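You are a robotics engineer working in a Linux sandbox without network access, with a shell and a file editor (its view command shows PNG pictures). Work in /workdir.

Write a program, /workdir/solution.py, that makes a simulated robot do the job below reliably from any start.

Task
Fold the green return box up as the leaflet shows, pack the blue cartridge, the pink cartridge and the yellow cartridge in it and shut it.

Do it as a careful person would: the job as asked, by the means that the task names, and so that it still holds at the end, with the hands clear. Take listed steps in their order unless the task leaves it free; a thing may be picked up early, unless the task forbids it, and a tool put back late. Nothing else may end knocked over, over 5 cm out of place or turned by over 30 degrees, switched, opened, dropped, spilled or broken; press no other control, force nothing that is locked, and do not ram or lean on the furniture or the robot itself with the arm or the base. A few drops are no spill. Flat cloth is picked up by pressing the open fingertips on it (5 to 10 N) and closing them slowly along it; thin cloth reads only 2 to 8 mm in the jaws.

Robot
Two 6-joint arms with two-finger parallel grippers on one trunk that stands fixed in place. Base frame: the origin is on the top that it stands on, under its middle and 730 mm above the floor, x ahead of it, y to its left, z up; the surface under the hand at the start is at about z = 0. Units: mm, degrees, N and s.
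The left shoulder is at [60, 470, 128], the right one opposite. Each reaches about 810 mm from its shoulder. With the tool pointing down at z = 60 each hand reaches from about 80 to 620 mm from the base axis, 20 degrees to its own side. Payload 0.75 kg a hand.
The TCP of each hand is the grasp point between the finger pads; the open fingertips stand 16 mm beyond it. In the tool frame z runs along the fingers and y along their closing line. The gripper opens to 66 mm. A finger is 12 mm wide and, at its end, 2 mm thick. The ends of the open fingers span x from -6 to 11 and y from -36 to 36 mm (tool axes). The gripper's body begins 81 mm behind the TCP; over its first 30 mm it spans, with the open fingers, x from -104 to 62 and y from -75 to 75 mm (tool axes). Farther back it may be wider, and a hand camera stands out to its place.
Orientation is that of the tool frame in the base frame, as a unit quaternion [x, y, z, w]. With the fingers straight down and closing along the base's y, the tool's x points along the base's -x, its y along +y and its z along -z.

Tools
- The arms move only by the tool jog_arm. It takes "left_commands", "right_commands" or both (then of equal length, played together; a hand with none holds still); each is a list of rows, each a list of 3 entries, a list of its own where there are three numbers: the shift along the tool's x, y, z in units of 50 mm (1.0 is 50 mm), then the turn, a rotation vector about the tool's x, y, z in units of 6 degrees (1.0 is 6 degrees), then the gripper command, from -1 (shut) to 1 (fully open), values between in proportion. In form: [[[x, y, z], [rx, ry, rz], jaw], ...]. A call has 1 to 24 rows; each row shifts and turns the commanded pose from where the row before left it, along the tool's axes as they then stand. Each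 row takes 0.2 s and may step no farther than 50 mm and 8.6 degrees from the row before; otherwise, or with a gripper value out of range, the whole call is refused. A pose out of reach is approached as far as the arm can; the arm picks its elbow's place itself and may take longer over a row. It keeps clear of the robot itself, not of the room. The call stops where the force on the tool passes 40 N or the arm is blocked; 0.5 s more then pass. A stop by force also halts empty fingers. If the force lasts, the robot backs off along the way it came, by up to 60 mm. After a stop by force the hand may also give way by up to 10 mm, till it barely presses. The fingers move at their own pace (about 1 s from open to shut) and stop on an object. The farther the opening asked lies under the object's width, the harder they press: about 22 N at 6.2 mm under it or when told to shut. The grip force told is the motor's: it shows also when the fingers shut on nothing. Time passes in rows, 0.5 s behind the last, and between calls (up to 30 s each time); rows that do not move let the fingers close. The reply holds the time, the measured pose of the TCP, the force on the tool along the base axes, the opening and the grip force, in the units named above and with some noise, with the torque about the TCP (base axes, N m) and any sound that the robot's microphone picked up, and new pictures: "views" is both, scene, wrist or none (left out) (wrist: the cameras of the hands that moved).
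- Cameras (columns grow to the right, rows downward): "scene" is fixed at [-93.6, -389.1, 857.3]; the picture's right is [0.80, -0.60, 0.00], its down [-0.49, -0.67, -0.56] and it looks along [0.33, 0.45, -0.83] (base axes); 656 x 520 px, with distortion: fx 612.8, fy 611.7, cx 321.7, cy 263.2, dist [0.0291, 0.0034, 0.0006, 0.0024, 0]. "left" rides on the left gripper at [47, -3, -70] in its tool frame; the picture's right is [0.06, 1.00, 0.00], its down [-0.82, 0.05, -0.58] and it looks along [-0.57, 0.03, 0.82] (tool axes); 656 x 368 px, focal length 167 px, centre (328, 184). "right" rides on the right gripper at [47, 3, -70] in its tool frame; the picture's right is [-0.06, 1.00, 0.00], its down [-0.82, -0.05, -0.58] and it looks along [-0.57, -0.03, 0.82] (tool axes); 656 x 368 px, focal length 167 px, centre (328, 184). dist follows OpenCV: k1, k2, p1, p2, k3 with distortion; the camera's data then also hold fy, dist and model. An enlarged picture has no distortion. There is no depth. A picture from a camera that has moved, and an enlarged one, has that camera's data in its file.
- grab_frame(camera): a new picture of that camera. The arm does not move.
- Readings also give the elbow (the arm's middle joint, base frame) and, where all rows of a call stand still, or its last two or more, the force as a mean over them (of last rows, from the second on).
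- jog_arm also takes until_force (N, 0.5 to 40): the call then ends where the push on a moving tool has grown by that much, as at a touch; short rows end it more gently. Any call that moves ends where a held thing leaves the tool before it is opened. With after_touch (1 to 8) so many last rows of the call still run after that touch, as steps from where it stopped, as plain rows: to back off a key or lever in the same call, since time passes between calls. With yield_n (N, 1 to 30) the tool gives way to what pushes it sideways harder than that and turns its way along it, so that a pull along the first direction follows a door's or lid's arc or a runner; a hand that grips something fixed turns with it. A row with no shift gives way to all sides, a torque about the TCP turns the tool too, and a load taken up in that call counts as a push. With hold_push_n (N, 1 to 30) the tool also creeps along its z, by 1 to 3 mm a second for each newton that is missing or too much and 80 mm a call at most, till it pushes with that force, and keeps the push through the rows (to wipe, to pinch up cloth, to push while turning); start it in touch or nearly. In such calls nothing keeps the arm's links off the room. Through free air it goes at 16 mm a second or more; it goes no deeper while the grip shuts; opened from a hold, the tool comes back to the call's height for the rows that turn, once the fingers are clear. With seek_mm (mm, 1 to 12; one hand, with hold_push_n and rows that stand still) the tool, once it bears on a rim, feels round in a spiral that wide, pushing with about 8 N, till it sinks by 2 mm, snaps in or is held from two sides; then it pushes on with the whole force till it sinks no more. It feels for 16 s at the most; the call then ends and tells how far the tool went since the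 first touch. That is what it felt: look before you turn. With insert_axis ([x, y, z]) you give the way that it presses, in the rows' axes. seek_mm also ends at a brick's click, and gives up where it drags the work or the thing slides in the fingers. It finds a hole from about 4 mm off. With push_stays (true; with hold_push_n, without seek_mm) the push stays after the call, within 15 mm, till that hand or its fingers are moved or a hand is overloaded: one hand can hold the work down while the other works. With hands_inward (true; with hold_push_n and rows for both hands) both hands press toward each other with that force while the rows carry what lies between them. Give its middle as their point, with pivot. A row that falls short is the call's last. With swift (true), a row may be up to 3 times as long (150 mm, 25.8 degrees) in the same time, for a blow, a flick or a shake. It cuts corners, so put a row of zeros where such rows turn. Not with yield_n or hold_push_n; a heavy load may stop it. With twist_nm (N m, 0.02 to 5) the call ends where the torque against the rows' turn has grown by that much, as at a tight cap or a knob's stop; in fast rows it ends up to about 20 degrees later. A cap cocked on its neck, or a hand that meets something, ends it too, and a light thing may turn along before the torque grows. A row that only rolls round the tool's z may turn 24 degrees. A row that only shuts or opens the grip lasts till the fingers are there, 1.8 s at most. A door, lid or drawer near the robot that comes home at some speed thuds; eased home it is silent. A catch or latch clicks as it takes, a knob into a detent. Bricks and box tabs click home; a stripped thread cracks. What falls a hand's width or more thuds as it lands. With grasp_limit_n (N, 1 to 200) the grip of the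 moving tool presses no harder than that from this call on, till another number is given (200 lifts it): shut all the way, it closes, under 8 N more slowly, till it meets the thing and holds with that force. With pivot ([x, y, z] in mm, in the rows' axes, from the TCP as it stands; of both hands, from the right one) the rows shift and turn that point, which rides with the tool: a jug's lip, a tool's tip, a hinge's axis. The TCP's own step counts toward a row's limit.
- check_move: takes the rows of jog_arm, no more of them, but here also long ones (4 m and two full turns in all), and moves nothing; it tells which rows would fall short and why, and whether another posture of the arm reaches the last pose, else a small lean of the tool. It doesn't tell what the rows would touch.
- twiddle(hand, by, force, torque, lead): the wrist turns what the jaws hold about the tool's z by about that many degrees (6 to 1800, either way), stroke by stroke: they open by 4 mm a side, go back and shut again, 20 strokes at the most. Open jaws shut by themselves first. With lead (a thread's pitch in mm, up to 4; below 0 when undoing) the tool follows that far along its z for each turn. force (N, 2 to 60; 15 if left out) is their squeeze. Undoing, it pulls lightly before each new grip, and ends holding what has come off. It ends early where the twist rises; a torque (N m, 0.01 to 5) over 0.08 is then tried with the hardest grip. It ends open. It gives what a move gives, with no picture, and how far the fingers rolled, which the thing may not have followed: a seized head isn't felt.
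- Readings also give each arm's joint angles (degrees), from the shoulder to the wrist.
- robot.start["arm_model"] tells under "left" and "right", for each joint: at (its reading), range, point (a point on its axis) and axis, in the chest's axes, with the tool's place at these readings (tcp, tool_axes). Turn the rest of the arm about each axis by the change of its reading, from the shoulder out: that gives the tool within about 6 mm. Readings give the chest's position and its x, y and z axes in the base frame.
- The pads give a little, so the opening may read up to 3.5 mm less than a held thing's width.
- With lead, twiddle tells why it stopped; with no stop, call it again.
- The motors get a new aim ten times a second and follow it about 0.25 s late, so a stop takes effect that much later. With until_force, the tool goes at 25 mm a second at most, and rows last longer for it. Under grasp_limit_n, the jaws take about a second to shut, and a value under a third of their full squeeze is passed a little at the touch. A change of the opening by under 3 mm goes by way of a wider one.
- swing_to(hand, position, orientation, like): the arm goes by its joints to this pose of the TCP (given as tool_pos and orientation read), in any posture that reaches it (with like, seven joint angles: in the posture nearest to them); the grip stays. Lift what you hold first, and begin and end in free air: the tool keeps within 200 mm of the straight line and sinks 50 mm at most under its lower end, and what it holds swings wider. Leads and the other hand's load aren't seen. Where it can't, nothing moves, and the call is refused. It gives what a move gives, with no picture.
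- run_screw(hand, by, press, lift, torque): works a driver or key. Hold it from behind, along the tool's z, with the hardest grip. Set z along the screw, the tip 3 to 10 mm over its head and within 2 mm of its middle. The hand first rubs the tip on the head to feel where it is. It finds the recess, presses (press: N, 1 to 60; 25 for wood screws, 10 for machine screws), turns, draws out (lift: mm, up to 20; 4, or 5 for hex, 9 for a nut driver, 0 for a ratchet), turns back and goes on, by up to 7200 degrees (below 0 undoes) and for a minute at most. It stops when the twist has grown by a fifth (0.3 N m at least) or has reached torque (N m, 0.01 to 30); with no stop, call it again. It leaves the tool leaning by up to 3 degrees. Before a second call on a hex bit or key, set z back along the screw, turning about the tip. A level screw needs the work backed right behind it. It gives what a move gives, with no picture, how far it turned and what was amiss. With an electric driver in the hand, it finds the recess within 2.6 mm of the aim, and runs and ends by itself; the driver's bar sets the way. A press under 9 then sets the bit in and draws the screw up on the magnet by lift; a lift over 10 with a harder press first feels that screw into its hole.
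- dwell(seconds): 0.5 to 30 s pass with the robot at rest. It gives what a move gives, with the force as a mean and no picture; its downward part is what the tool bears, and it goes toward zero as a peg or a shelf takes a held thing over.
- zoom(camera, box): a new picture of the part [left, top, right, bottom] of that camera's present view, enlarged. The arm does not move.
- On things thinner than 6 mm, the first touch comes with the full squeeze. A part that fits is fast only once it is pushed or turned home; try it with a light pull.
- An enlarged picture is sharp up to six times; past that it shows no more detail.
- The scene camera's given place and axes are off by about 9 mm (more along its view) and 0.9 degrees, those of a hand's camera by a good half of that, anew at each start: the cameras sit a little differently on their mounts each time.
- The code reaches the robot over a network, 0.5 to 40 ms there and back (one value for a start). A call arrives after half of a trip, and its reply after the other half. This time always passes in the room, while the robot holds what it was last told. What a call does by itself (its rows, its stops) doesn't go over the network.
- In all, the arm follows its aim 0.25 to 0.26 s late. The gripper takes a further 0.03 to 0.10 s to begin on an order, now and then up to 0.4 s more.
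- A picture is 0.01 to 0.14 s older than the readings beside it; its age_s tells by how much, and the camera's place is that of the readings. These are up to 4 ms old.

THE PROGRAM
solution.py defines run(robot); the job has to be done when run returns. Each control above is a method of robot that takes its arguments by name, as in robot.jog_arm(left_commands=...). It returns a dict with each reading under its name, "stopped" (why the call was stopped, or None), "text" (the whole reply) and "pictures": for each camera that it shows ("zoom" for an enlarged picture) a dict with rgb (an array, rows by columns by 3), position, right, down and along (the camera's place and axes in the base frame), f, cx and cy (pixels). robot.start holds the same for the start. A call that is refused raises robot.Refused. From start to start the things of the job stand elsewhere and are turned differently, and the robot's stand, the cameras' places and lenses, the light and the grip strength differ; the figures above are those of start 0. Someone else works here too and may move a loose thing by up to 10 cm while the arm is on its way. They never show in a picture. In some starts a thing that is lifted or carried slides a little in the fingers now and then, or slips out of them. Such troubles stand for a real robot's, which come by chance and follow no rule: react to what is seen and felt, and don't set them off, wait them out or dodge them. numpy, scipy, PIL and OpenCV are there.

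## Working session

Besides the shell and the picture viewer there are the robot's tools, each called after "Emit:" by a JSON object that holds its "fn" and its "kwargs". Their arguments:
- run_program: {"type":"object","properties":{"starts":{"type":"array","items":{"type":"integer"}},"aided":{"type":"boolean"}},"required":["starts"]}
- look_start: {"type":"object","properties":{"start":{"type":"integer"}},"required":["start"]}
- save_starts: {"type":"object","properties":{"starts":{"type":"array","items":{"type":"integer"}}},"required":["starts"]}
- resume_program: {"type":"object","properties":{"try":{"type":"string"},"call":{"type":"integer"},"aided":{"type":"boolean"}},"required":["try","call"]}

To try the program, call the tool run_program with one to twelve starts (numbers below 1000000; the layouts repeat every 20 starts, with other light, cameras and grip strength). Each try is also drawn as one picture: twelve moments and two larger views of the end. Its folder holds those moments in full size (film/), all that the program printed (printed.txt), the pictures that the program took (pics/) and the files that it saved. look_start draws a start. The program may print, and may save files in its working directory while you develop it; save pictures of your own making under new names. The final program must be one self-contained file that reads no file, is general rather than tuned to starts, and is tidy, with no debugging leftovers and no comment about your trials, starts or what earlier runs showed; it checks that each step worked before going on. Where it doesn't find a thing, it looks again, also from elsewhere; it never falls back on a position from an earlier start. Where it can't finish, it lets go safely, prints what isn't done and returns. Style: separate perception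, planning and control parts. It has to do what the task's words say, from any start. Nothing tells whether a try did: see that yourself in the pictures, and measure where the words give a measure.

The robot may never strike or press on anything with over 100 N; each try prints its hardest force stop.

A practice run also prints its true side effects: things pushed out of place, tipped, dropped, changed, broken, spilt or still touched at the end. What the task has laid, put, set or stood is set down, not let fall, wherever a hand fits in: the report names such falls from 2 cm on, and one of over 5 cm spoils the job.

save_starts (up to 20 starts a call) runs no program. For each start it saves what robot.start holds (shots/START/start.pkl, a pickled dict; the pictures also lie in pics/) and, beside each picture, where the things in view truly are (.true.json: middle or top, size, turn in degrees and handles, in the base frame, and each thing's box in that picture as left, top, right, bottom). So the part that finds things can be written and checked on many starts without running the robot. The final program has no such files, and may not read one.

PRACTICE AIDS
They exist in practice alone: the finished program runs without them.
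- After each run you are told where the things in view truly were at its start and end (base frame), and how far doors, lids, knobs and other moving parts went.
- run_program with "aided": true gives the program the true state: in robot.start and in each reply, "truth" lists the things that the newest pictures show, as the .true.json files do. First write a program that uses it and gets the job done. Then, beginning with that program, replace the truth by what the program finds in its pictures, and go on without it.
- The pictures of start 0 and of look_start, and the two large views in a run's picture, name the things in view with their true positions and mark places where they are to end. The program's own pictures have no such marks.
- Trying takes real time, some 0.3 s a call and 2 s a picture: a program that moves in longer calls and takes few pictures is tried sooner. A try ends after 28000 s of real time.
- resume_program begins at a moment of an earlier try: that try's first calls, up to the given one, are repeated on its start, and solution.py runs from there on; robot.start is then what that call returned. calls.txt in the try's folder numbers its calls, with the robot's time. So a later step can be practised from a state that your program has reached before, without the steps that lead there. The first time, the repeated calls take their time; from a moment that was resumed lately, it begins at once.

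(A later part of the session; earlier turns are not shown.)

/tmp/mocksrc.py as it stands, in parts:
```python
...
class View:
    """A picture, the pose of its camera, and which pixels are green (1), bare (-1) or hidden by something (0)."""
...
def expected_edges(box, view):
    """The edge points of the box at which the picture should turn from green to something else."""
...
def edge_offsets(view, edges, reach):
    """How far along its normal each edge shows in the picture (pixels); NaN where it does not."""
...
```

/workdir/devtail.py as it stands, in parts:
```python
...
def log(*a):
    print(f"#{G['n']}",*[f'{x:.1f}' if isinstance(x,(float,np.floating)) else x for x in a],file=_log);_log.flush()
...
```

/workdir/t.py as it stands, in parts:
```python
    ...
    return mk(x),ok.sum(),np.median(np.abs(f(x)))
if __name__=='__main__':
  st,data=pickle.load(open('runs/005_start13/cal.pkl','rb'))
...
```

```bash
cd /workdir && cat > lg <<'E'
#!/bin/bash
# ./lg RUNDIRGLOB [grep -v pattern]
cat runs/$1/log.txt | sed 's/  */ /g; s/\[ /[/g; s/the force on the tool passed its limit at//; s/(the readings are from after the stop); the commanded pose is now the measured one//' | cut -c1-260
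E
./lg 064_start1 | grep -v "look[0-9] [0-9/]* d\[[-0-9. ]*\] *\(CHEAT\)\?$" | grep -v "^#[0-9]* cart"; ./lg 062_start13; ls runs/064_start13/pics | tail -30 | tr '\n' ' '; du -sh runs/064*; df -h . | tail -1
```

```text
#32 calib True s508 l282 l334 l262 l204 l314 r308 r312 r341 r273 s507 [0.4 0.4 0.4 0.4 0.3 0.4 0.4 0.4 0.4 0.3 0.4] [13.3 14.8 -10. 0.6 0.7 0. ] [-0.5 -0.2 -0.1 0.2 -0.7 -2.8 -3.3 -4. 4.2 -0.2 -0.2 0.1] [1.5 0.6 -1.4 -2.7 -2.2 1.2 0.2 3.3 4.1 -0.1 -0. 0.1] [7.
#33 CK0 find the things clock 63 real 83 T[263 135 17] 
#278 calib True s509 l296 l367 l372 l213 l324 l341 l316 l312 l241 r297 r293 r346 r324 r368 r314 r273 r290 s502 [0.4 0.4 0.4 0.4 0.4 0.4 0.4 0.6 0.4 0.5 0.4 0.4 0.4 0.4 0.4 0.5 0.4 0.3 0.3 0.4 0.4 0.5 0.5 0.4 0.5 0.7 0.6 0.7 0.4 0.4] [14. 15.1 -9.3 0.5 0.8 0.1]
#278 CK1 lay the blank ready clock 383 real 580 T[229 83 2] 
#292 pry right side 1 table 4.6 card 4.0 angle 1.3 width 53.4 50.9 0.0
#298 look2 615/45 d[6.6 0.9 0.7] RS-1/0 CHEAT
#298 TROUBLE the right side has not come up pry:1644<fold_up:1920<fold_sides:1925<attempt:1871
#320 pry right side 1 table 1.3 card 4.1 angle -1.5 width 58.6 55.3 8.9
#326 look2 555/40 d[6.7 1.4 -0.0] RS24/19 CHEAT
#339 pry left side -1 table 1.0 card 3.6 angle -1.8 width 54.9 54.6 4.5
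#345 look2 489/24 d[7.2 1.4 0.1] LS17/16 CHEAT
#366 ! None ['left hand out of reach, approached as far as the arm can: row 1 (row 1: the arm would meet the other arm; short by 4.0 mm and 0.0 degrees)']
#366 TROUBLE a move fell short send:1282<settle:1333<fold:1663<bend:1911<fold_up:1922
#369 ! stopped in row 8 (left hand):  40 N (the readings are from after the stop) (hand on the other arm); the commanded pose is now the measured one []
#378 look2 492/146 d[7.1 1.5 0.2] RS84/84 RBE0/-11 RFE0/-11 CHEAT
#439 fold left side 150 [1.9 0.6 -0.1] T[221 84 0] RS83 RBE-11 RFE-11 LS138 LBE-6 LFE-6
#444 look3 541/222 d[7.1 1.6 0.1] LS119/82 LBE-4/-1 LFE-1/-1 CHEAT
#446 CK2 fold the side walls up clock 613 real 979 T[221 85 0] RS82 RBE-11 RFE-11 LS82
#451 look2 653/202 d[7.1 1.2 0.1] RBE-11/-11 CHEAT
#456 look3 694/241 d[7.2 0.8 0.2] RBE-1/-11 CHEAT
#471 ear right back ear 164 2.5 [0.4 -2.9 -2.7] T[221 85 0] RS84 RBE157 RFE-11 LS82
#478 look3 684/333 d[6.8 0.7 0.5] RBE92/92 CHEAT
#484 look3 580/492 d[6.6 0.3 0.4] LBE-2/-1 CHEAT
#501 ear left back ear 164 2.7 [-7.3 -2.9 -0.6] T[221 87 0] RS84 RBE92 RFE-11 LS82 LBE159
#508 look3 630/328 d[7.6 1.6 0.7] LBE95/94 CHEAT
#554 look2 630/111 d[6.5 1.4 0.7] RFE-12/-11 CHEAT
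#573 ear right front ear 145 3.6 [-1.3 0.7 -0.2] T[200 85 0] RS86 RBE92 RFE140 LS82 LBE94
#580 look3 543/130 d[6.4 1.3 0.1] RFE82/82 CHEAT
#618 look2 540/208 d[7.0 1.3 0.2] LFE2/-1 CHEAT
#636 ear left front ear 145 2.5 [-3.5 0.5 -1. ] T[227 52 0] RS84 RFE82 LS82 LBE93 LFE146
#643 look3 565/329 d[6.8 1.3 0.4] LFE86/86 CHEAT
#645 CK3 turn the ears in clock 890 real 1421 T[227 52 0] RS84 RFE82 LS82 LBE93 LFE86
#665 pry inner -1 table 1.8 card 4.5 angle -2.4 width 54.5 53.4 7.7
#672 look3 584/122 d[7.3 1.1 0.7] IW16/17 CHEAT
#718 brake 2.9 [0.5 0.3 -3.3] T[225 54 -1] FW8 WT93 IW16 RS84 RFE82 LS80 LBE93 LFE86
#725 look3 418/223 d[5.9 0.9 0.6] FW12/12 WT55/54 IW14/14 CHEAT
#733 raised [-0.4 1.6 -0.4] T[226 54 -1] WT66 IW24 RS84 RFE109 LS83 LBE93 LFE117
#741 cupped 43.4 [-2.3 -15.7 -35.8] T[227 59 -1] WT27 IW77 RS85 RFE108 LS87 LBE93 LFE115
#743 ! stopped in row 2 (right hand):  47 N  []
#743 TROUBLE stopped in row 2 (right hand):  47 N  send:1282<settle:1333<cup:1746<roll_front:1945<attempt:1871
#757 look2 582/237 d[7.3 1.7 0.4] FW49/52 WT64/53 IW33/41 CHEAT
#782 raised [0.7 0.7 -1.6] T[228 72 -1] WT48 IW40 RS82 RFE96 LS82 LBE93 LFE96
#788 ! stopped in row 3 (right hand): the held thing left the tool; the commanded pose is now the measured one []
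#788 TROUBLE stopped in row 3 (right hand): the held thing left the tool; the commanded pose is now the measured one send:1282<follow:1291<move:1306<go:1381<cup:1742
#801 look2 595/256 d[7.3 0.4 0.2] FW47/52 WT84/53 IW14/42 CHEAT
#828 raised [-3.3 2.4 1.4] T[230 92 -1] FW88 WT52 IW42 RS83 RFE105 LS83 LBE93 LFE97
#836 cupped 24.9 [-2.3 2.1 0.6] T[230 90 -2] WT82 IW79 LBE93
#843 squeezed 8.7 [2.2 0.1 2.5] T[225 93 -1] WT72 IW108 LBE93
#846 CK4 roll the front wall over the ears clock 1178 real 1856 T[225 92 -1] WT75 IW104 LBE93
#850 look3 523/162 d[6.0 2.3 -0.1] RFE81/90 CHEAT
#858 ! None ['heard: click, click']
#862 lock [61.9 61.9] 2 T[225 93 -1] LBE93
#864 CK5 lock the front wall clock 1196 real 1879 T[225 93 -1] LBE93
#940 pry flap 1 table 1.2 card 3.6 angle -2.3 width 47.1 46.8 14.8
#946 look2 504/90 d[7.9 1.7 0.2] LF20/19 CHEAT
#973 fold flap 120 [0.8 0.5 -1.3] T[224 -61 0] LF121 LBE92
#978 look3 534/198 d[8.2 2.1 0.2] LF73/71 CHEAT
#996 pry right wing 1 table 4.3 card 4.1 angle 0.7 width 45.9 42.7 0.0
#1002 look2 638/156 d[7.1 1.1 0.0] RLW2/0 CHEAT
#1002 TROUBLE the right wing has not come up pry:1644<fold_up:1920<fold_lid_parts:1959<attempt:1871
#1025 pry right wing 1 table 3.9 card 4.1 angle 0.3 width 46.3 41.6 0.1
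#1031 look2 644/181 d[7.8 1.1 0.1] RLW2/0 CHEAT
#1031 TROUBLE the right wing has not come up pry:1644<fold_up:1920<fold_lid_parts:1959<attempt:1871
#1054 pry right wing 1 table 1.4 card 3.9 angle -2.5 width 48.8 47.0 9.7
#1056 ! None ["left hand out of reach, approached as far as the arm can: row 1 (row 1: the arm can't take that pose from this posture; short by 0.0 mm and 3.0 degree"]
#1056 TROUBLE a move fell short send:1282<grip:1356<pry:1637<fold_up:1920<fold_lid_parts:1959
#1061 STOPPED fold the lid's wings and flap in a move fell short
 box[211.0, -71.0, 2.0] yaw-2.0 tilt0 BW=90 FW=90 L=51 LBE=91 LF=66 LLW=87 LS=89 RBE=94 RS=89 WT=90
 box[211.0, -74.0, 2.0] yaw-2.0 tilt0 BW=90 FW=90 L=49 LBE=91 LF=66 LLW=88 LS=89 RBE=94 RS=89 WT=90
[-3. 3.5 4.7] box[211.0, -76.0, 2.0] yaw-2.0 tilt0 BW=90 FW=90 L=48 LBE=91 LF=92 LLW=88 LS=89 RBE=94 RS=89 WT=90
60 [-3.3 0.6 2.2] [-5.1 2.1 -7.9] box[213.0, -85.0, 2.0] yaw-2.0 tilt0 BW=90 FW=90 L=52 LBE=91 LF=111 LLW=88 LS=89 RBE=94 RS=89 WT=90
69 [-2.5 1.7 4.5] [-5.7 3.6 -9.9] box[213.0, -88.0, 2.0] yaw-2.0 tilt0 BW=90 FW=90 L=60 LBE=91 LF=119 LLW=88 LS=89 RBE=94 RS=89 WT=90
77 [-2.2 -0.6 1.2] [-5.6 0.9 -2.8] box[213.0, -85.0, 2.0] yaw-2.0 tilt0 BW=89 FW=90 L=75 LBE=91 LF=123 LLW=88 LS=89 RBE=94 RS=89 WT=90
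 box[213.0, -85.0, 2.0] yaw-2.0 tilt0 BW=88 FW=90 L=79 LBE=91 LF=97 LLW=88 LS=89 RBE=94 RS=89 WT=90
(90, 83) [-5.6 0.2 0.4] box[213.0, -85.0, 2.0] yaw-2.0 tilt0 BW=88 FW=90 L=87 LBE=91 LF=92 LLW=88 LS=89 RBE=92 RS=89 WT=90
(90, 90) [-5.5 0.6 -1. ] box[213.0, -85.0, 2.0] yaw-2.0 tilt0 BW=89 FW=90 L=92 LBE=91 LF=88 LLW=88 LS=89 RBE=91 RS=89 WT=90
 box[211.0, -84.0, 2.0] yaw-2.0 tilt0 BW=89 FW=90 L=94 LBE=91 LF=86 LLW=88 LS=90 RBE=91 RS=90 WT=90
 box[211.0, -84.0, 2.0] yaw-2.0 tilt0 BW=89 FW=90 L=94 LBE=91 LF=86 LLW=88 LS=90 RBE=91 RS=90 WT=90
 box[211.0, -84.0, 2.0] yaw-2.0 tilt0 BW=88 FW=90 L=94 LBE=91 LF=85 LLW=88 LS=90 RBE=91 RS=90 WT=90
 box[211.0, -84.0, 2.0] yaw-2.0 tilt0 BW=88 FW=90 L=94 LBE=91 LF=85 LLW=88 LS=90 RBE=91 RS=90 WT=90
CK shut 517 t 861.2
937_zoom.json 937_zoom.png 938_left.json 938_left.png 940_zoom.json 940_zoom.png 941_left.json 941_left.png 955_zoom.json 955_zoom.png 956_left.json 956_left.png 958_zoom.json 958_zoom.png 959_left.json 959_left.png 981_zoom.json 981_zoom.png 982_left.json 982_left.png 984_zoom.json 984_zoom.png 985_left.json 985_left.png 989_zoom.json 989_zoom.png 990_left.json 990_left.png 991_right.json 991_right.png 121M	runs/064_start1
152M	runs/064_start13
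/dev/vda        252G  2.3G   79G   3% /
```

```bash
cd /workdir && cat > sv.py <<'E'
# python sv.py out.png mode files... : show views of look files with the estimate (e), truth (t) or prior (p) drawn
import pickle,sys,glob
for f in sorted(glob.glob('src/[1-3]*.py')): exec(''.join(l for l in open(f) if '# DEV' not in l))
def unplain(o): return globals()[o[0]](*o[1:]) if o else None
def load(f):
    d=pickle.load(open(f,'rb'));d['V']=[View({**p,'rgb':cv2.imdecode(p['png'],1)[...,::-1]},c) for p,c in d['views']]
    for k in('prior','est','truth'):
        if k in d and not isinstance(d[k],dict): d[k]=unplain(d[k])
    return d
if __name__=='__main__':
    rows=[]
    for f in sys.argv[3:]:
        d=load(f);r=[];b=d.get({'e':'est','t':'truth','p':'prior'}.get(sys.argv[2]))
        for v in d['V']:
            im=np.ascontiguousarray(np.clip(v.rgb*1.4,0,255).astype(np.uint8)[...,::-1])
            if b:
                e=expected_edges(b,v);o=edge_offsets(v,e,3)
                for p,k in zip(e.pixels,o): cv2.circle(im,tuple(np.round(p).astype(int).tolist()),1,(0,255,255) if np.isfinite(k) else(0,0,255),-1)
            s=min(500/im.shape[1],300/im.shape[0]);im=cv2.resize(im,None,fx=s,fy=s,interpolation=cv2.INTER_AREA);r.append(cv2.copyMakeBorder(im,0,300-im.shape[0],0,500-im.shape[1],0))
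        r=np.hstack(r+[np.zeros((300,500,3),np.uint8)]*(3-len(r)));cv2.putText(r,f[5:],(3,12),0,0.45,(0,255,255));rows.append(r)
    cv2.imwrite(sys.argv[1],np.vstack(rows))
E
r=runs/064_start13; python sv.py v/a.png e $r/look0115.pk $r/look1151.pk $r/look1171.pk $r/look1180.pk
```

```text
(no output)
```

View /workdir/v/a.png

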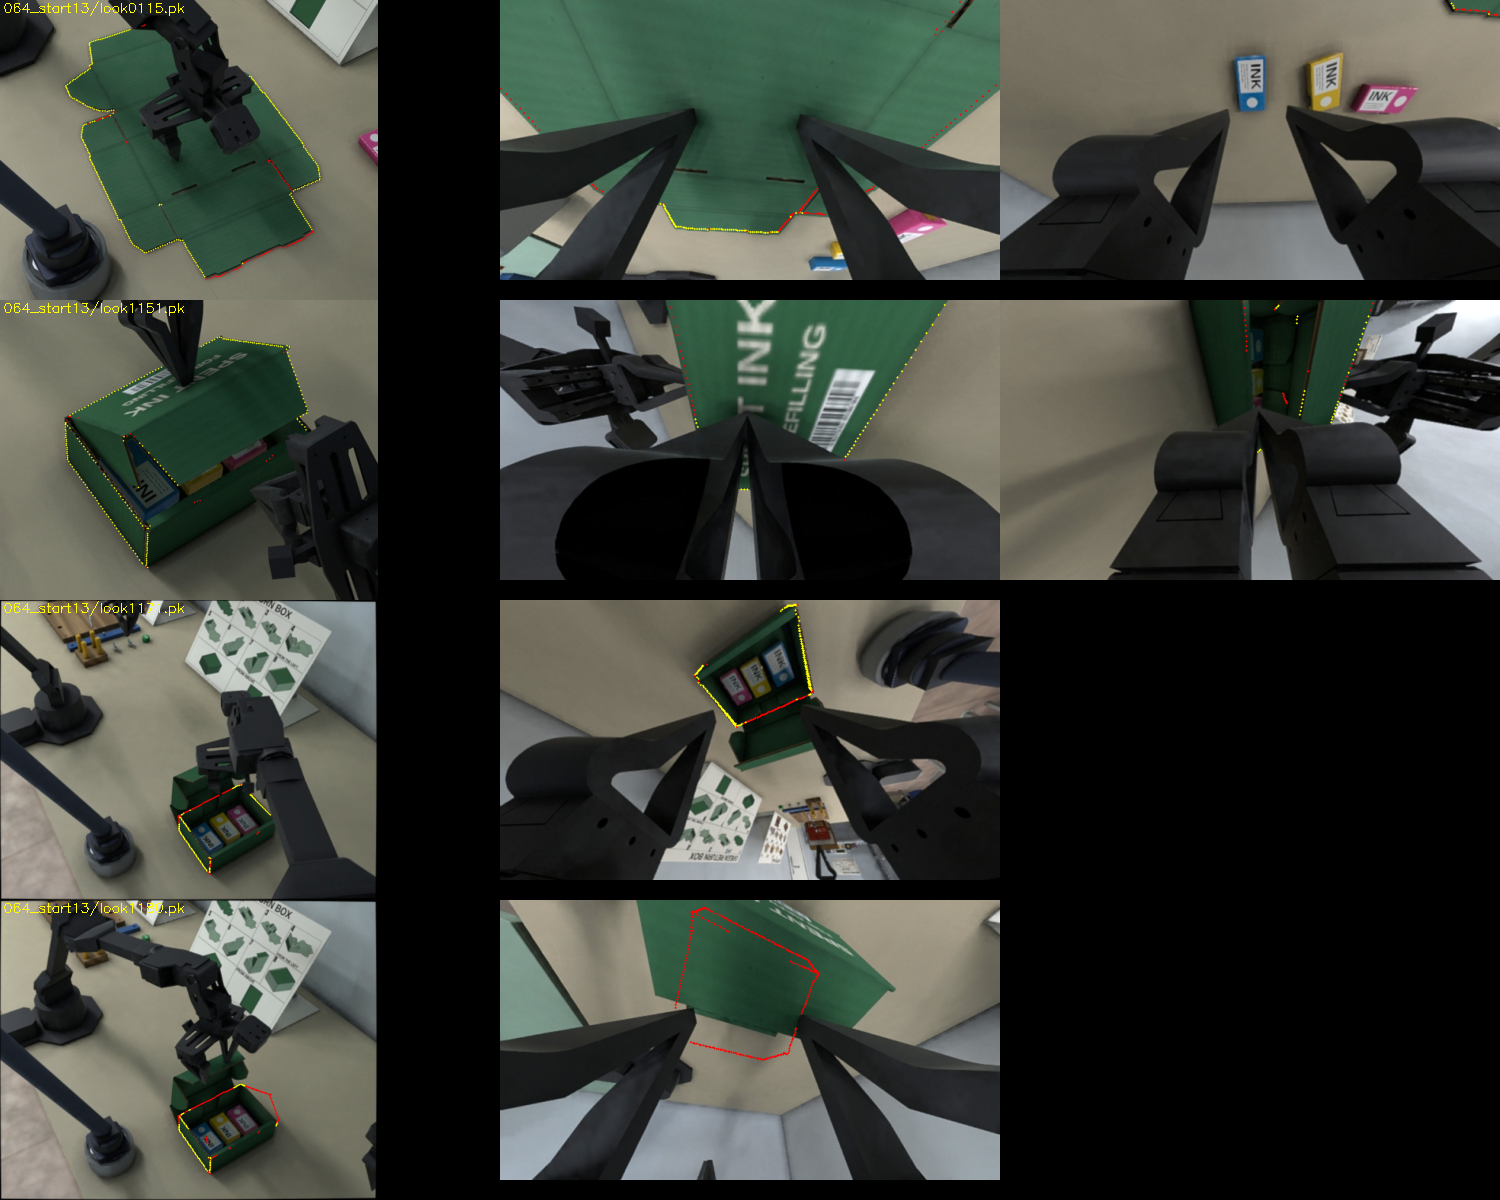

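```bash
cd /workdir; wc -l src/*; cat src/1geo.py src/2model.py
```

```text
  133 src/1geo.py
  267 src/2model.py
  422 src/3vision.py
  346 src/4plan.py
  193 src/5hands.py
  488 src/6skills.py
  162 src/7job.py
   74 src/chain.txt
 2085 total
"""Folds the green return box up, packs the three cartridges in it and shuts it."""
from collections import namedtuple
from contextlib import suppress
from itertools import product

import cv2
import numpy as np
from scipy.optimize import least_squares
from scipy.spatial.distance import cdist
from scipy.spatial.transform import Rotation

HANDS = ('left', 'right')
X, Y, UP = np.eye(3)


class Trouble(Exception):
    """A step could not be done."""


class Blocked(Trouble):
    """The robot cut a move short."""


# ---------------------------------------------------------------- geometry

def unit(v):
    v = np.asarray(v, float)
    return v / np.linalg.norm(v)


def sind(a):
    return np.sin(np.radians(a))


def cosd(a):
    return np.cos(np.radians(a))


def rot(vector):
    return cv2.Rodrigues(np.asarray(vector, float))[0]


def rotvec(R):
    return Rotation.from_matrix(R).as_rotvec()


def pose(R=None, p=(0, 0, 0)):
    M = np.eye(4)
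    if R is not None:
        M[:3, :3] = R
    M[:3, 3] = p
    return M


def inverse(M):
    return pose(M[:3, :3].T, -M[:3, :3].T @ M[:3, 3])


def apply(M, points):
    return np.asarray(points, float) @ M[:3, :3].T + M[:3, 3]


def shift(x=0.0, y=0.0, z=0.0):
    return pose(None, (x, y, z))


def turn(axis, degrees, about=(0, 0, 0)):
    R = rot(unit(axis) * np.radians(degrees))
    return pose(R, about - R @ np.asarray(about, float))


def planar(x, y, yaw):
    return shift(x, y) @ turn(UP, yaw)


def yaw_of(M):
    return np.degrees(np.arctan2(M[1, 0], M[0, 0]))


def wrap(degrees, period=360):
    return (degrees + period / 2) % period - period / 2


def nudge(values):
    """A small motion from a shift (mm) and a rotation vector (degrees)."""
    return pose(rot(np.radians(values[3:])), values[:3])


def between(A, B, s):
    return pose(A[:3, :3] @ rot(s * rotvec(A[:3, :3].T @ B[:3, :3])), A[:3, 3] + s * (B[:3, 3] - A[:3, 3]))


def steps(stops, count):
    """Values that lead from the first stop through the others, `count` of them to each."""
    return [value for a, b in zip(stops, stops[1:]) for value in np.linspace(a, b, count + 1)[1:]]


def apart(A, B):
    """Distance (mm) and angle (degrees) between two poses."""
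    return np.linalg.norm(A[:3, 3] - B[:3, 3]), np.degrees(np.linalg.norm(rotvec(A[:3, :3].T @ B[:3, :3])))


def nearest_rotation(columns):
    u, _, v = np.linalg.svd(columns)
    return u @ v


TIP = (2.5, 0, 16)


def lean(toward_x, toward_y):
    """A downward direction that leans by these angles toward +x and +y."""
    return unit([np.tan(np.radians(toward_x)), np.tan(np.radians(toward_y)), -1])


def tool(point, along, closing, spot=TIP):
    """The tool pose that puts its `spot` on `point`, with the fingers along `along`."""
    z = unit(along)
    y = unit(closing - z * (z @ closing))
    R = np.stack([np.cross(y, z), y, z], 1)
    return pose(R, np.asarray(point, float) - R @ np.asarray(spot, float))


def spheres(points, radii):
    points = np.reshape(points, (-1, 3))
    return np.column_stack([points, np.broadcast_to(radii, len(points))])


def gap(these, those):
    """The least distance between two sets of spheres."""
    return (cdist(these[:, :3], those[:, :3]) - these[:, 3:] - those[:, 3]).min(initial=1000.0)


# ---------------------------------------------------------------- models of the things

CARD = 3.0
Panel = namedtuple('Panel', 'parent hinge out width outline')


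def cut_blank():
    """The panels of the flat blank: the floor's middle is the origin, x runs across, y toward the lid."""
    def panel(parent, hinge, out, width, outline):
        return Panel(parent, np.array([*hinge, CARD / 2]), np.array([*out, 0.0]), width, np.array(outline, float))

    def mirrored(half):
        return half + [(-x, y) for x, y in half[::-1]]

    panels = {
        'floor': panel(None, (0, 0), (0, 1), 0, mirrored([(81.5, -61.5), (81.5, 61.5)])),
        'front': panel('floor', (0, -61.5), (0, -1), 58.2, mirrored([(83, -61.5), (83, -119.7)])),
        'top': panel('front', (0, -119.7), (0, -1), 6.6, mirrored([(79, -119.7), (79, -126.3)])),
        'inner': panel('top', (0, -126.3), (0, -1), 57.2, mirrored(
            [(79, -126.3), (76, -183.5), (64, -183.5), (63, -186.5), (29, -186.5), (28, -183.5)])),
        'back': panel('floor', (0, 61.5), (0, 1), 58.2, mirrored([(82.5, 61.5), (82.5, 119.7)])),
        'lid': panel('back', (0, 119.7), (0, 1), 112.9, mirrored(
            [(78.5, 119.7), (78.5, 126), (76.7, 126), (76.7, 225), (78.5, 225), (78.5, 232.6)])),
        'flap': panel('lid', (0, 232.6), (0, 1), 49, mirrored([(73, 232.6), (61, 281.6)])),
    }
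    side = [(81.5, -58.3), (140.5, -58.3), (140.5, 58.3), (81.5, 58.3)]
    ear = [(84.5, 58.3), (138.5, 58.3), (138.5, 97), (128.5, 117.3), (84.5, 117.3)]
    wing = [(76.7, 126), (86, 126.5), (98, 134), (110, 149), (127, 180), (127, 205), (78.5, 225), (76.7, 225)]
    for hand, s in (('right', 1), ('left', -1)):
        panels[hand + ' side'] = panel('floor', (81.5 * s, 20), (s, 0), 59, np.multiply(side, (s, 1)))
        panels[hand + ' wing'] = panel('lid', (76.7 * s, 192), (s, 0), 50.3, np.multiply(wing, (s, 1)))
        for end, e in (('back', 1), ('front', -1)):
            panels[f'{hand} {end} ear'] = panel(hand + ' side', (81.5 * s, 58.3 * e), (0, e), 59,
                                                np.multiply(ear, (s, e)))
    return panels


PANELS = cut_blank()
NAMES = list(PANELS)
SIDES = ('right side', 'left side')
WINGS = ('right wing', 'left wing')
EARS = ('right back ear', 'left back ear', 'right front ear', 'left front ear')
ROLL = ('front', 'top', 'inner')


class Card:
    """The blank as a raster of panel numbers, and as points on its faces and along its edges."""
    CORNER = np.array([-150.0, -200.0])

    def __init__(self):
        self.raster = np.full((1000, 600), -1, np.int16)
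        for number, panel in enumerate(PANELS.values()):
            cv2.fillPoly(self.raster, [np.round((panel.outline - self.CORNER) * 32).astype(np.int32)], number, shift=4)
        grid = np.array(list(product(np.arange(-135, 140, 15), np.arange(-180, 280, 15))), float)
        self.face_points = grid[self.panel_at(grid) >= 0]
        self.face_panels = self.panel_at(self.face_points)
        rows = []
        for number, (name, panel) in enumerate(PANELS.items()):
            joined = [i for i, other in enumerate(NAMES) if other == panel.parent or PANELS[other].parent == name]
            for a, b in zip(panel.outline, np.roll(panel.outline, -1, 0)):
                normal = unit([b[1] - a[1], a[0] - b[0]])
                if self.panel_at((a + b) / 2 + 1.2 * normal) == number:
                    normal = -normal
                count = int(np.linalg.norm(b - a) / 3)
                for k in range(count):
                    point = a + (b - a) * (k + 0.5) / count
                    rows.append([number, *point, *normal, self.panel_at(point + 0.8 * normal) not in joined])
        rows = np.array(rows, float)
        self.edge_panels, self.edge_points = rows[:, 0].astype(int), rows[:, 1:3]
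        self.edge_normals, self.edge_cut = rows[:, 3:5], rows[:, 5] > 0

    def panel_at(self, points):
        cells = np.round((np.clip(points, (-149, -199), (149, 299)) - self.CORNER) * 2).astype(int)
        return self.raster[cells[..., 1], cells[..., 0]]


BLANK = Card()


def placed(frames, panels, points, heights=CARD / 2):
    """Where points of the flat blank lie once their panels have these frames."""
    flat = np.column_stack([points, np.broadcast_to(heights, len(points))])
    return np.einsum('nij,nj->ni', frames[panels, :3, :3], flat) + frames[panels, :3, 3]


class Box:
    """Where the box lies and how far each crease is folded."""

    def __init__(self, place, angles=None):
        self.pose = place
        self.angles = {**dict.fromkeys(NAMES, 0.0), **(angles or {})}

    def __getitem__(self, name):
        return self.angles[name]

    def folded(self, angles):
        return Box(self.pose, {**self.angles, **angles})

    def moved(self, place):
        return Box(place, self.angles)

    def frames(self):
        frames = {}
        for name, panel in PANELS.items():
            frames[name] = self.pose if panel.parent is None else \
                frames[panel.parent] @ turn(np.cross(panel.out, UP), self.angles[name], panel.hinge)
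        return np.array(list(frames.values()))

    def surface(self):
        return placed(self.frames(), BLANK.face_panels, BLANK.face_points)

    def outline(self):
        return placed(self.frames(), BLANK.edge_panels[::4], BLANK.edge_points[::4])

    def spheres(self):
        return spheres(np.r_[self.surface(), self.outline()], 2)


CARTRIDGE = np.array([66.0, 39.0, 16.0])
COLOURS = ('blue', 'pink', 'yellow')
LEAFLET_LEAN = 28.0


class Cartridge(namedtuple('Cartridge', 'pose size')):
    """A cartridge: the frame under its middle, with x along it, and its size as it lies."""

    def spheres(self):
        grid = product((-0.38, -0.13, 0.13, 0.38), (-0.3, 0.3), (0.25, 0.75))
        return spheres(apply(self.pose, np.array(list(grid)) * self.size), 10)


def on_leaflet(spots):
    """Points of the sheet in the frame of its lower edge's middle; x runs away from the reader."""
    across, up = np.asarray(spots, float).T
    return np.column_stack([up * sind(LEAFLET_LEAN), -across, up * cosd(LEAFLET_LEAN)])


class Room:
    """What is known of the things on the top."""
    MAST = spheres([(0, 0, z) for z in range(20, 620, 20)], [46] * 3 + [24] * 27)
    FEET = spheres([(60, y, z) for y in (-470, 470) for z in (0, 60, 120)], [80, 65, 60] * 2)
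    SHEET = np.r_[on_leaflet(list(product(range(-210, 211, 21), range(0, 304, 20)))),
                  list(product(range(30, 200, 32), range(-210, 211, 30), [0]))]

    def __init__(self):
        self.box = None
        self.leaflet = None
        self.cartridges = {}

    def sheet(self):
        return spheres(np.empty((0, 3)) if self.leaflet is None else apply(self.leaflet, self.SHEET), 5)

    def furniture(self):
        return np.r_[self.MAST, self.FEET, self.sheet()]

    def loose(self, but=None):
        return np.concatenate([np.empty((0, 4))] + [cartridge.spheres() for colour, cartridge in
                                                    self.cartridges.items() if colour != but])

    def everything(self):
        return np.r_[self.furniture(), self.loose(), self.box.spheres() if self.box else np.empty((0, 4))]

    def packed(self, colour):
        x, y, _ = apply(inverse(self.box.pose), self.cartridges[colour].pose[:3, 3])
        return self.box['front'] > 70 and abs(x) < 70 and abs(y) < 50


CAMERAS = np.array([(50, 0, -75, 20), (-80, 0, -122, 34), (-45, 0, -125, 25)], float)
PALM = np.array([(0, 58, -92, 30), (0, -58, -92, 30), (0, 0, -95, 34), (0, 0, -145, 40), (0, 0, -200, 48)], float)


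def hand_spheres(M, opening):
    """A gripper as spheres: its two cameras first, then its palm and its fingers."""
    fingers = [(2, side * (opening / 2 + out), z, radius) for side in (1, -1)
               for out, z, radius in ((8, -55, 24), (5, -20, 14), (2, 8, 8))]
    parts = np.r_[CAMERAS, PALM, fingers]
    return spheres(apply(M, parts[:, :3]), parts[:, 3])


class Chain:
    """Kinematics of one arm, and how its soft joints trail their command."""
    USED = [0, 1, 3, 4, 5, 6]
    COMPLIANCE = np.radians([0.62, 0.165, 0.165, 0.78, 0.6, 1.5])
    FRICTION = np.radians([0.30, 0.24, 0.47, 0.18, 0.16, 0.33])
    FRICTION_PER_NM = np.radians([0, 0.07, 0, 0, 0, 0])
    MASSES = np.array([0, 0.8, 0.32, 0.41, 0.12, 0.6])

    def __init__(self, start, hand):
        model = start['arm_model'][hand]
        chest = np.array([0, 0, round(start['chest position'][2])])
        self.at = np.radians(model['at'])[self.USED]
        self.limits = np.radians(model['range'])[self.USED]
        self.points = np.array(model['point'])[self.USED] + chest
        self.axes = np.array([unit(model['axis'][i]) for i in self.USED])
        self.home = pose(nearest_rotation(np.array(model['tool_axes']).T), model['tcp'] + chest)
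        self.shoulder = self.points[1]

    def links(self, q):
        """The tool pose and each joint's point and axis."""
        R, p = np.eye(3), np.zeros(3)
        points, axes = np.empty((6, 3)), np.empty((6, 3))
        for i in range(6):
            points[i], axes[i] = R @ self.points[i] + p, R @ self.axes[i]
            step = rot(self.axes[i] * (q[i] - self.at[i]))
            R = R @ step
            p = points[i] - R @ self.points[i]
        return pose(R, p) @ self.home, points, axes

    def forward(self, q):
        return self.links(q)[0]

    def spheres(self, q, opening):
        """The hand and the forearm."""
        M, points, _ = self.links(q)
        return np.r_[hand_spheres(M, opening), spheres(np.linspace(points[2], points[4], 7), 36)]

    def solve(self, target, q):
        """Joint angles near q for this pose, or None if it is out of reach."""
        q = np.array(q, float)
        for _ in range(40):
            M, points, axes = self.links(q)
            error = np.r_[target[:3, 3] - M[:3, 3], 200 * rotvec(target[:3, :3] @ M[:3, :3].T)]
            if np.abs(error).max() < 0.02:
                return q
            J = np.r_[np.cross(axes, M[:3, 3] - points).T, 200 * axes.T]
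            step = np.linalg.solve(J.T @ J + 4 * np.eye(6), J.T @ error)
            q += step * min(1, 0.4 / np.abs(step).max())
        return None

    def posture(self, target):
        """The elbow-up joint angles for this pose, or None."""
        wrist = apply(target, (0, 0, -200)) - self.shoulder
        home = self.points[4] - self.shoulder
        q = np.radians([0, 20, 85, 0, 75, 0])
        q[0] = self.at[0] + self.axes[0, 2] * np.radians(wrap(np.degrees(
            np.arctan2(wrist[1], wrist[0]) - np.arctan2(home[1], home[0]))))
        roll = self.forward(q)[:3, :3].T @ target[:3, :3]
        q[5] = np.arctan2(roll[1, 0] - roll[0, 1], roll[0, 0] + roll[1, 1]) * np.sign(self.axes[5] @ self.home[:3, 2])
        q = self.solve(target, q)
        if q is None:
            return None
        q[[3, 5]] = np.radians(wrap(np.degrees(q[[3, 5]])))
        return q if self.allows(q) else None

    def along(self, poses, q=None, margin=2.0):
        """Joint angles for one pose after the other, or None."""
        path = [self.posture(poses[0]) if q is None else q]
        for target in poses:
            path.append(None if path[-1] is None else self.solve(target, path[-1]))
            if not self.allows(path[-1], margin):
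                return None
        return path[1:]

    def allows(self, q, margin=2.0):
        margin = np.radians([margin, margin, margin + 12, margin, margin, margin])
        return q is not None and np.all(q > self.limits[:, 0] + margin) and np.all(q < self.limits[:, 1] - margin)

    def loading(self, q, push):
        """How far the command must lead to bear the weight and push with the fingertips; and the dead band."""
        M, points, axes = self.links(q)
        centres = np.r_[(points[:-1] + points[1:]) / 2, [apply(M, (-15, 0, -100))]]
        weight = np.array([axes[j] @ np.cross(self.MASSES[j:] @ (centres[j:] - points[j]), -9.81e-3 * UP)
                           for j in range(6)])
        torque = np.cross(axes, apply(M, TIP) - points) @ push / 1000 - weight
        return self.COMPLIANCE * torque, self.FRICTION + self.FRICTION_PER_NM * np.abs(torque)
```

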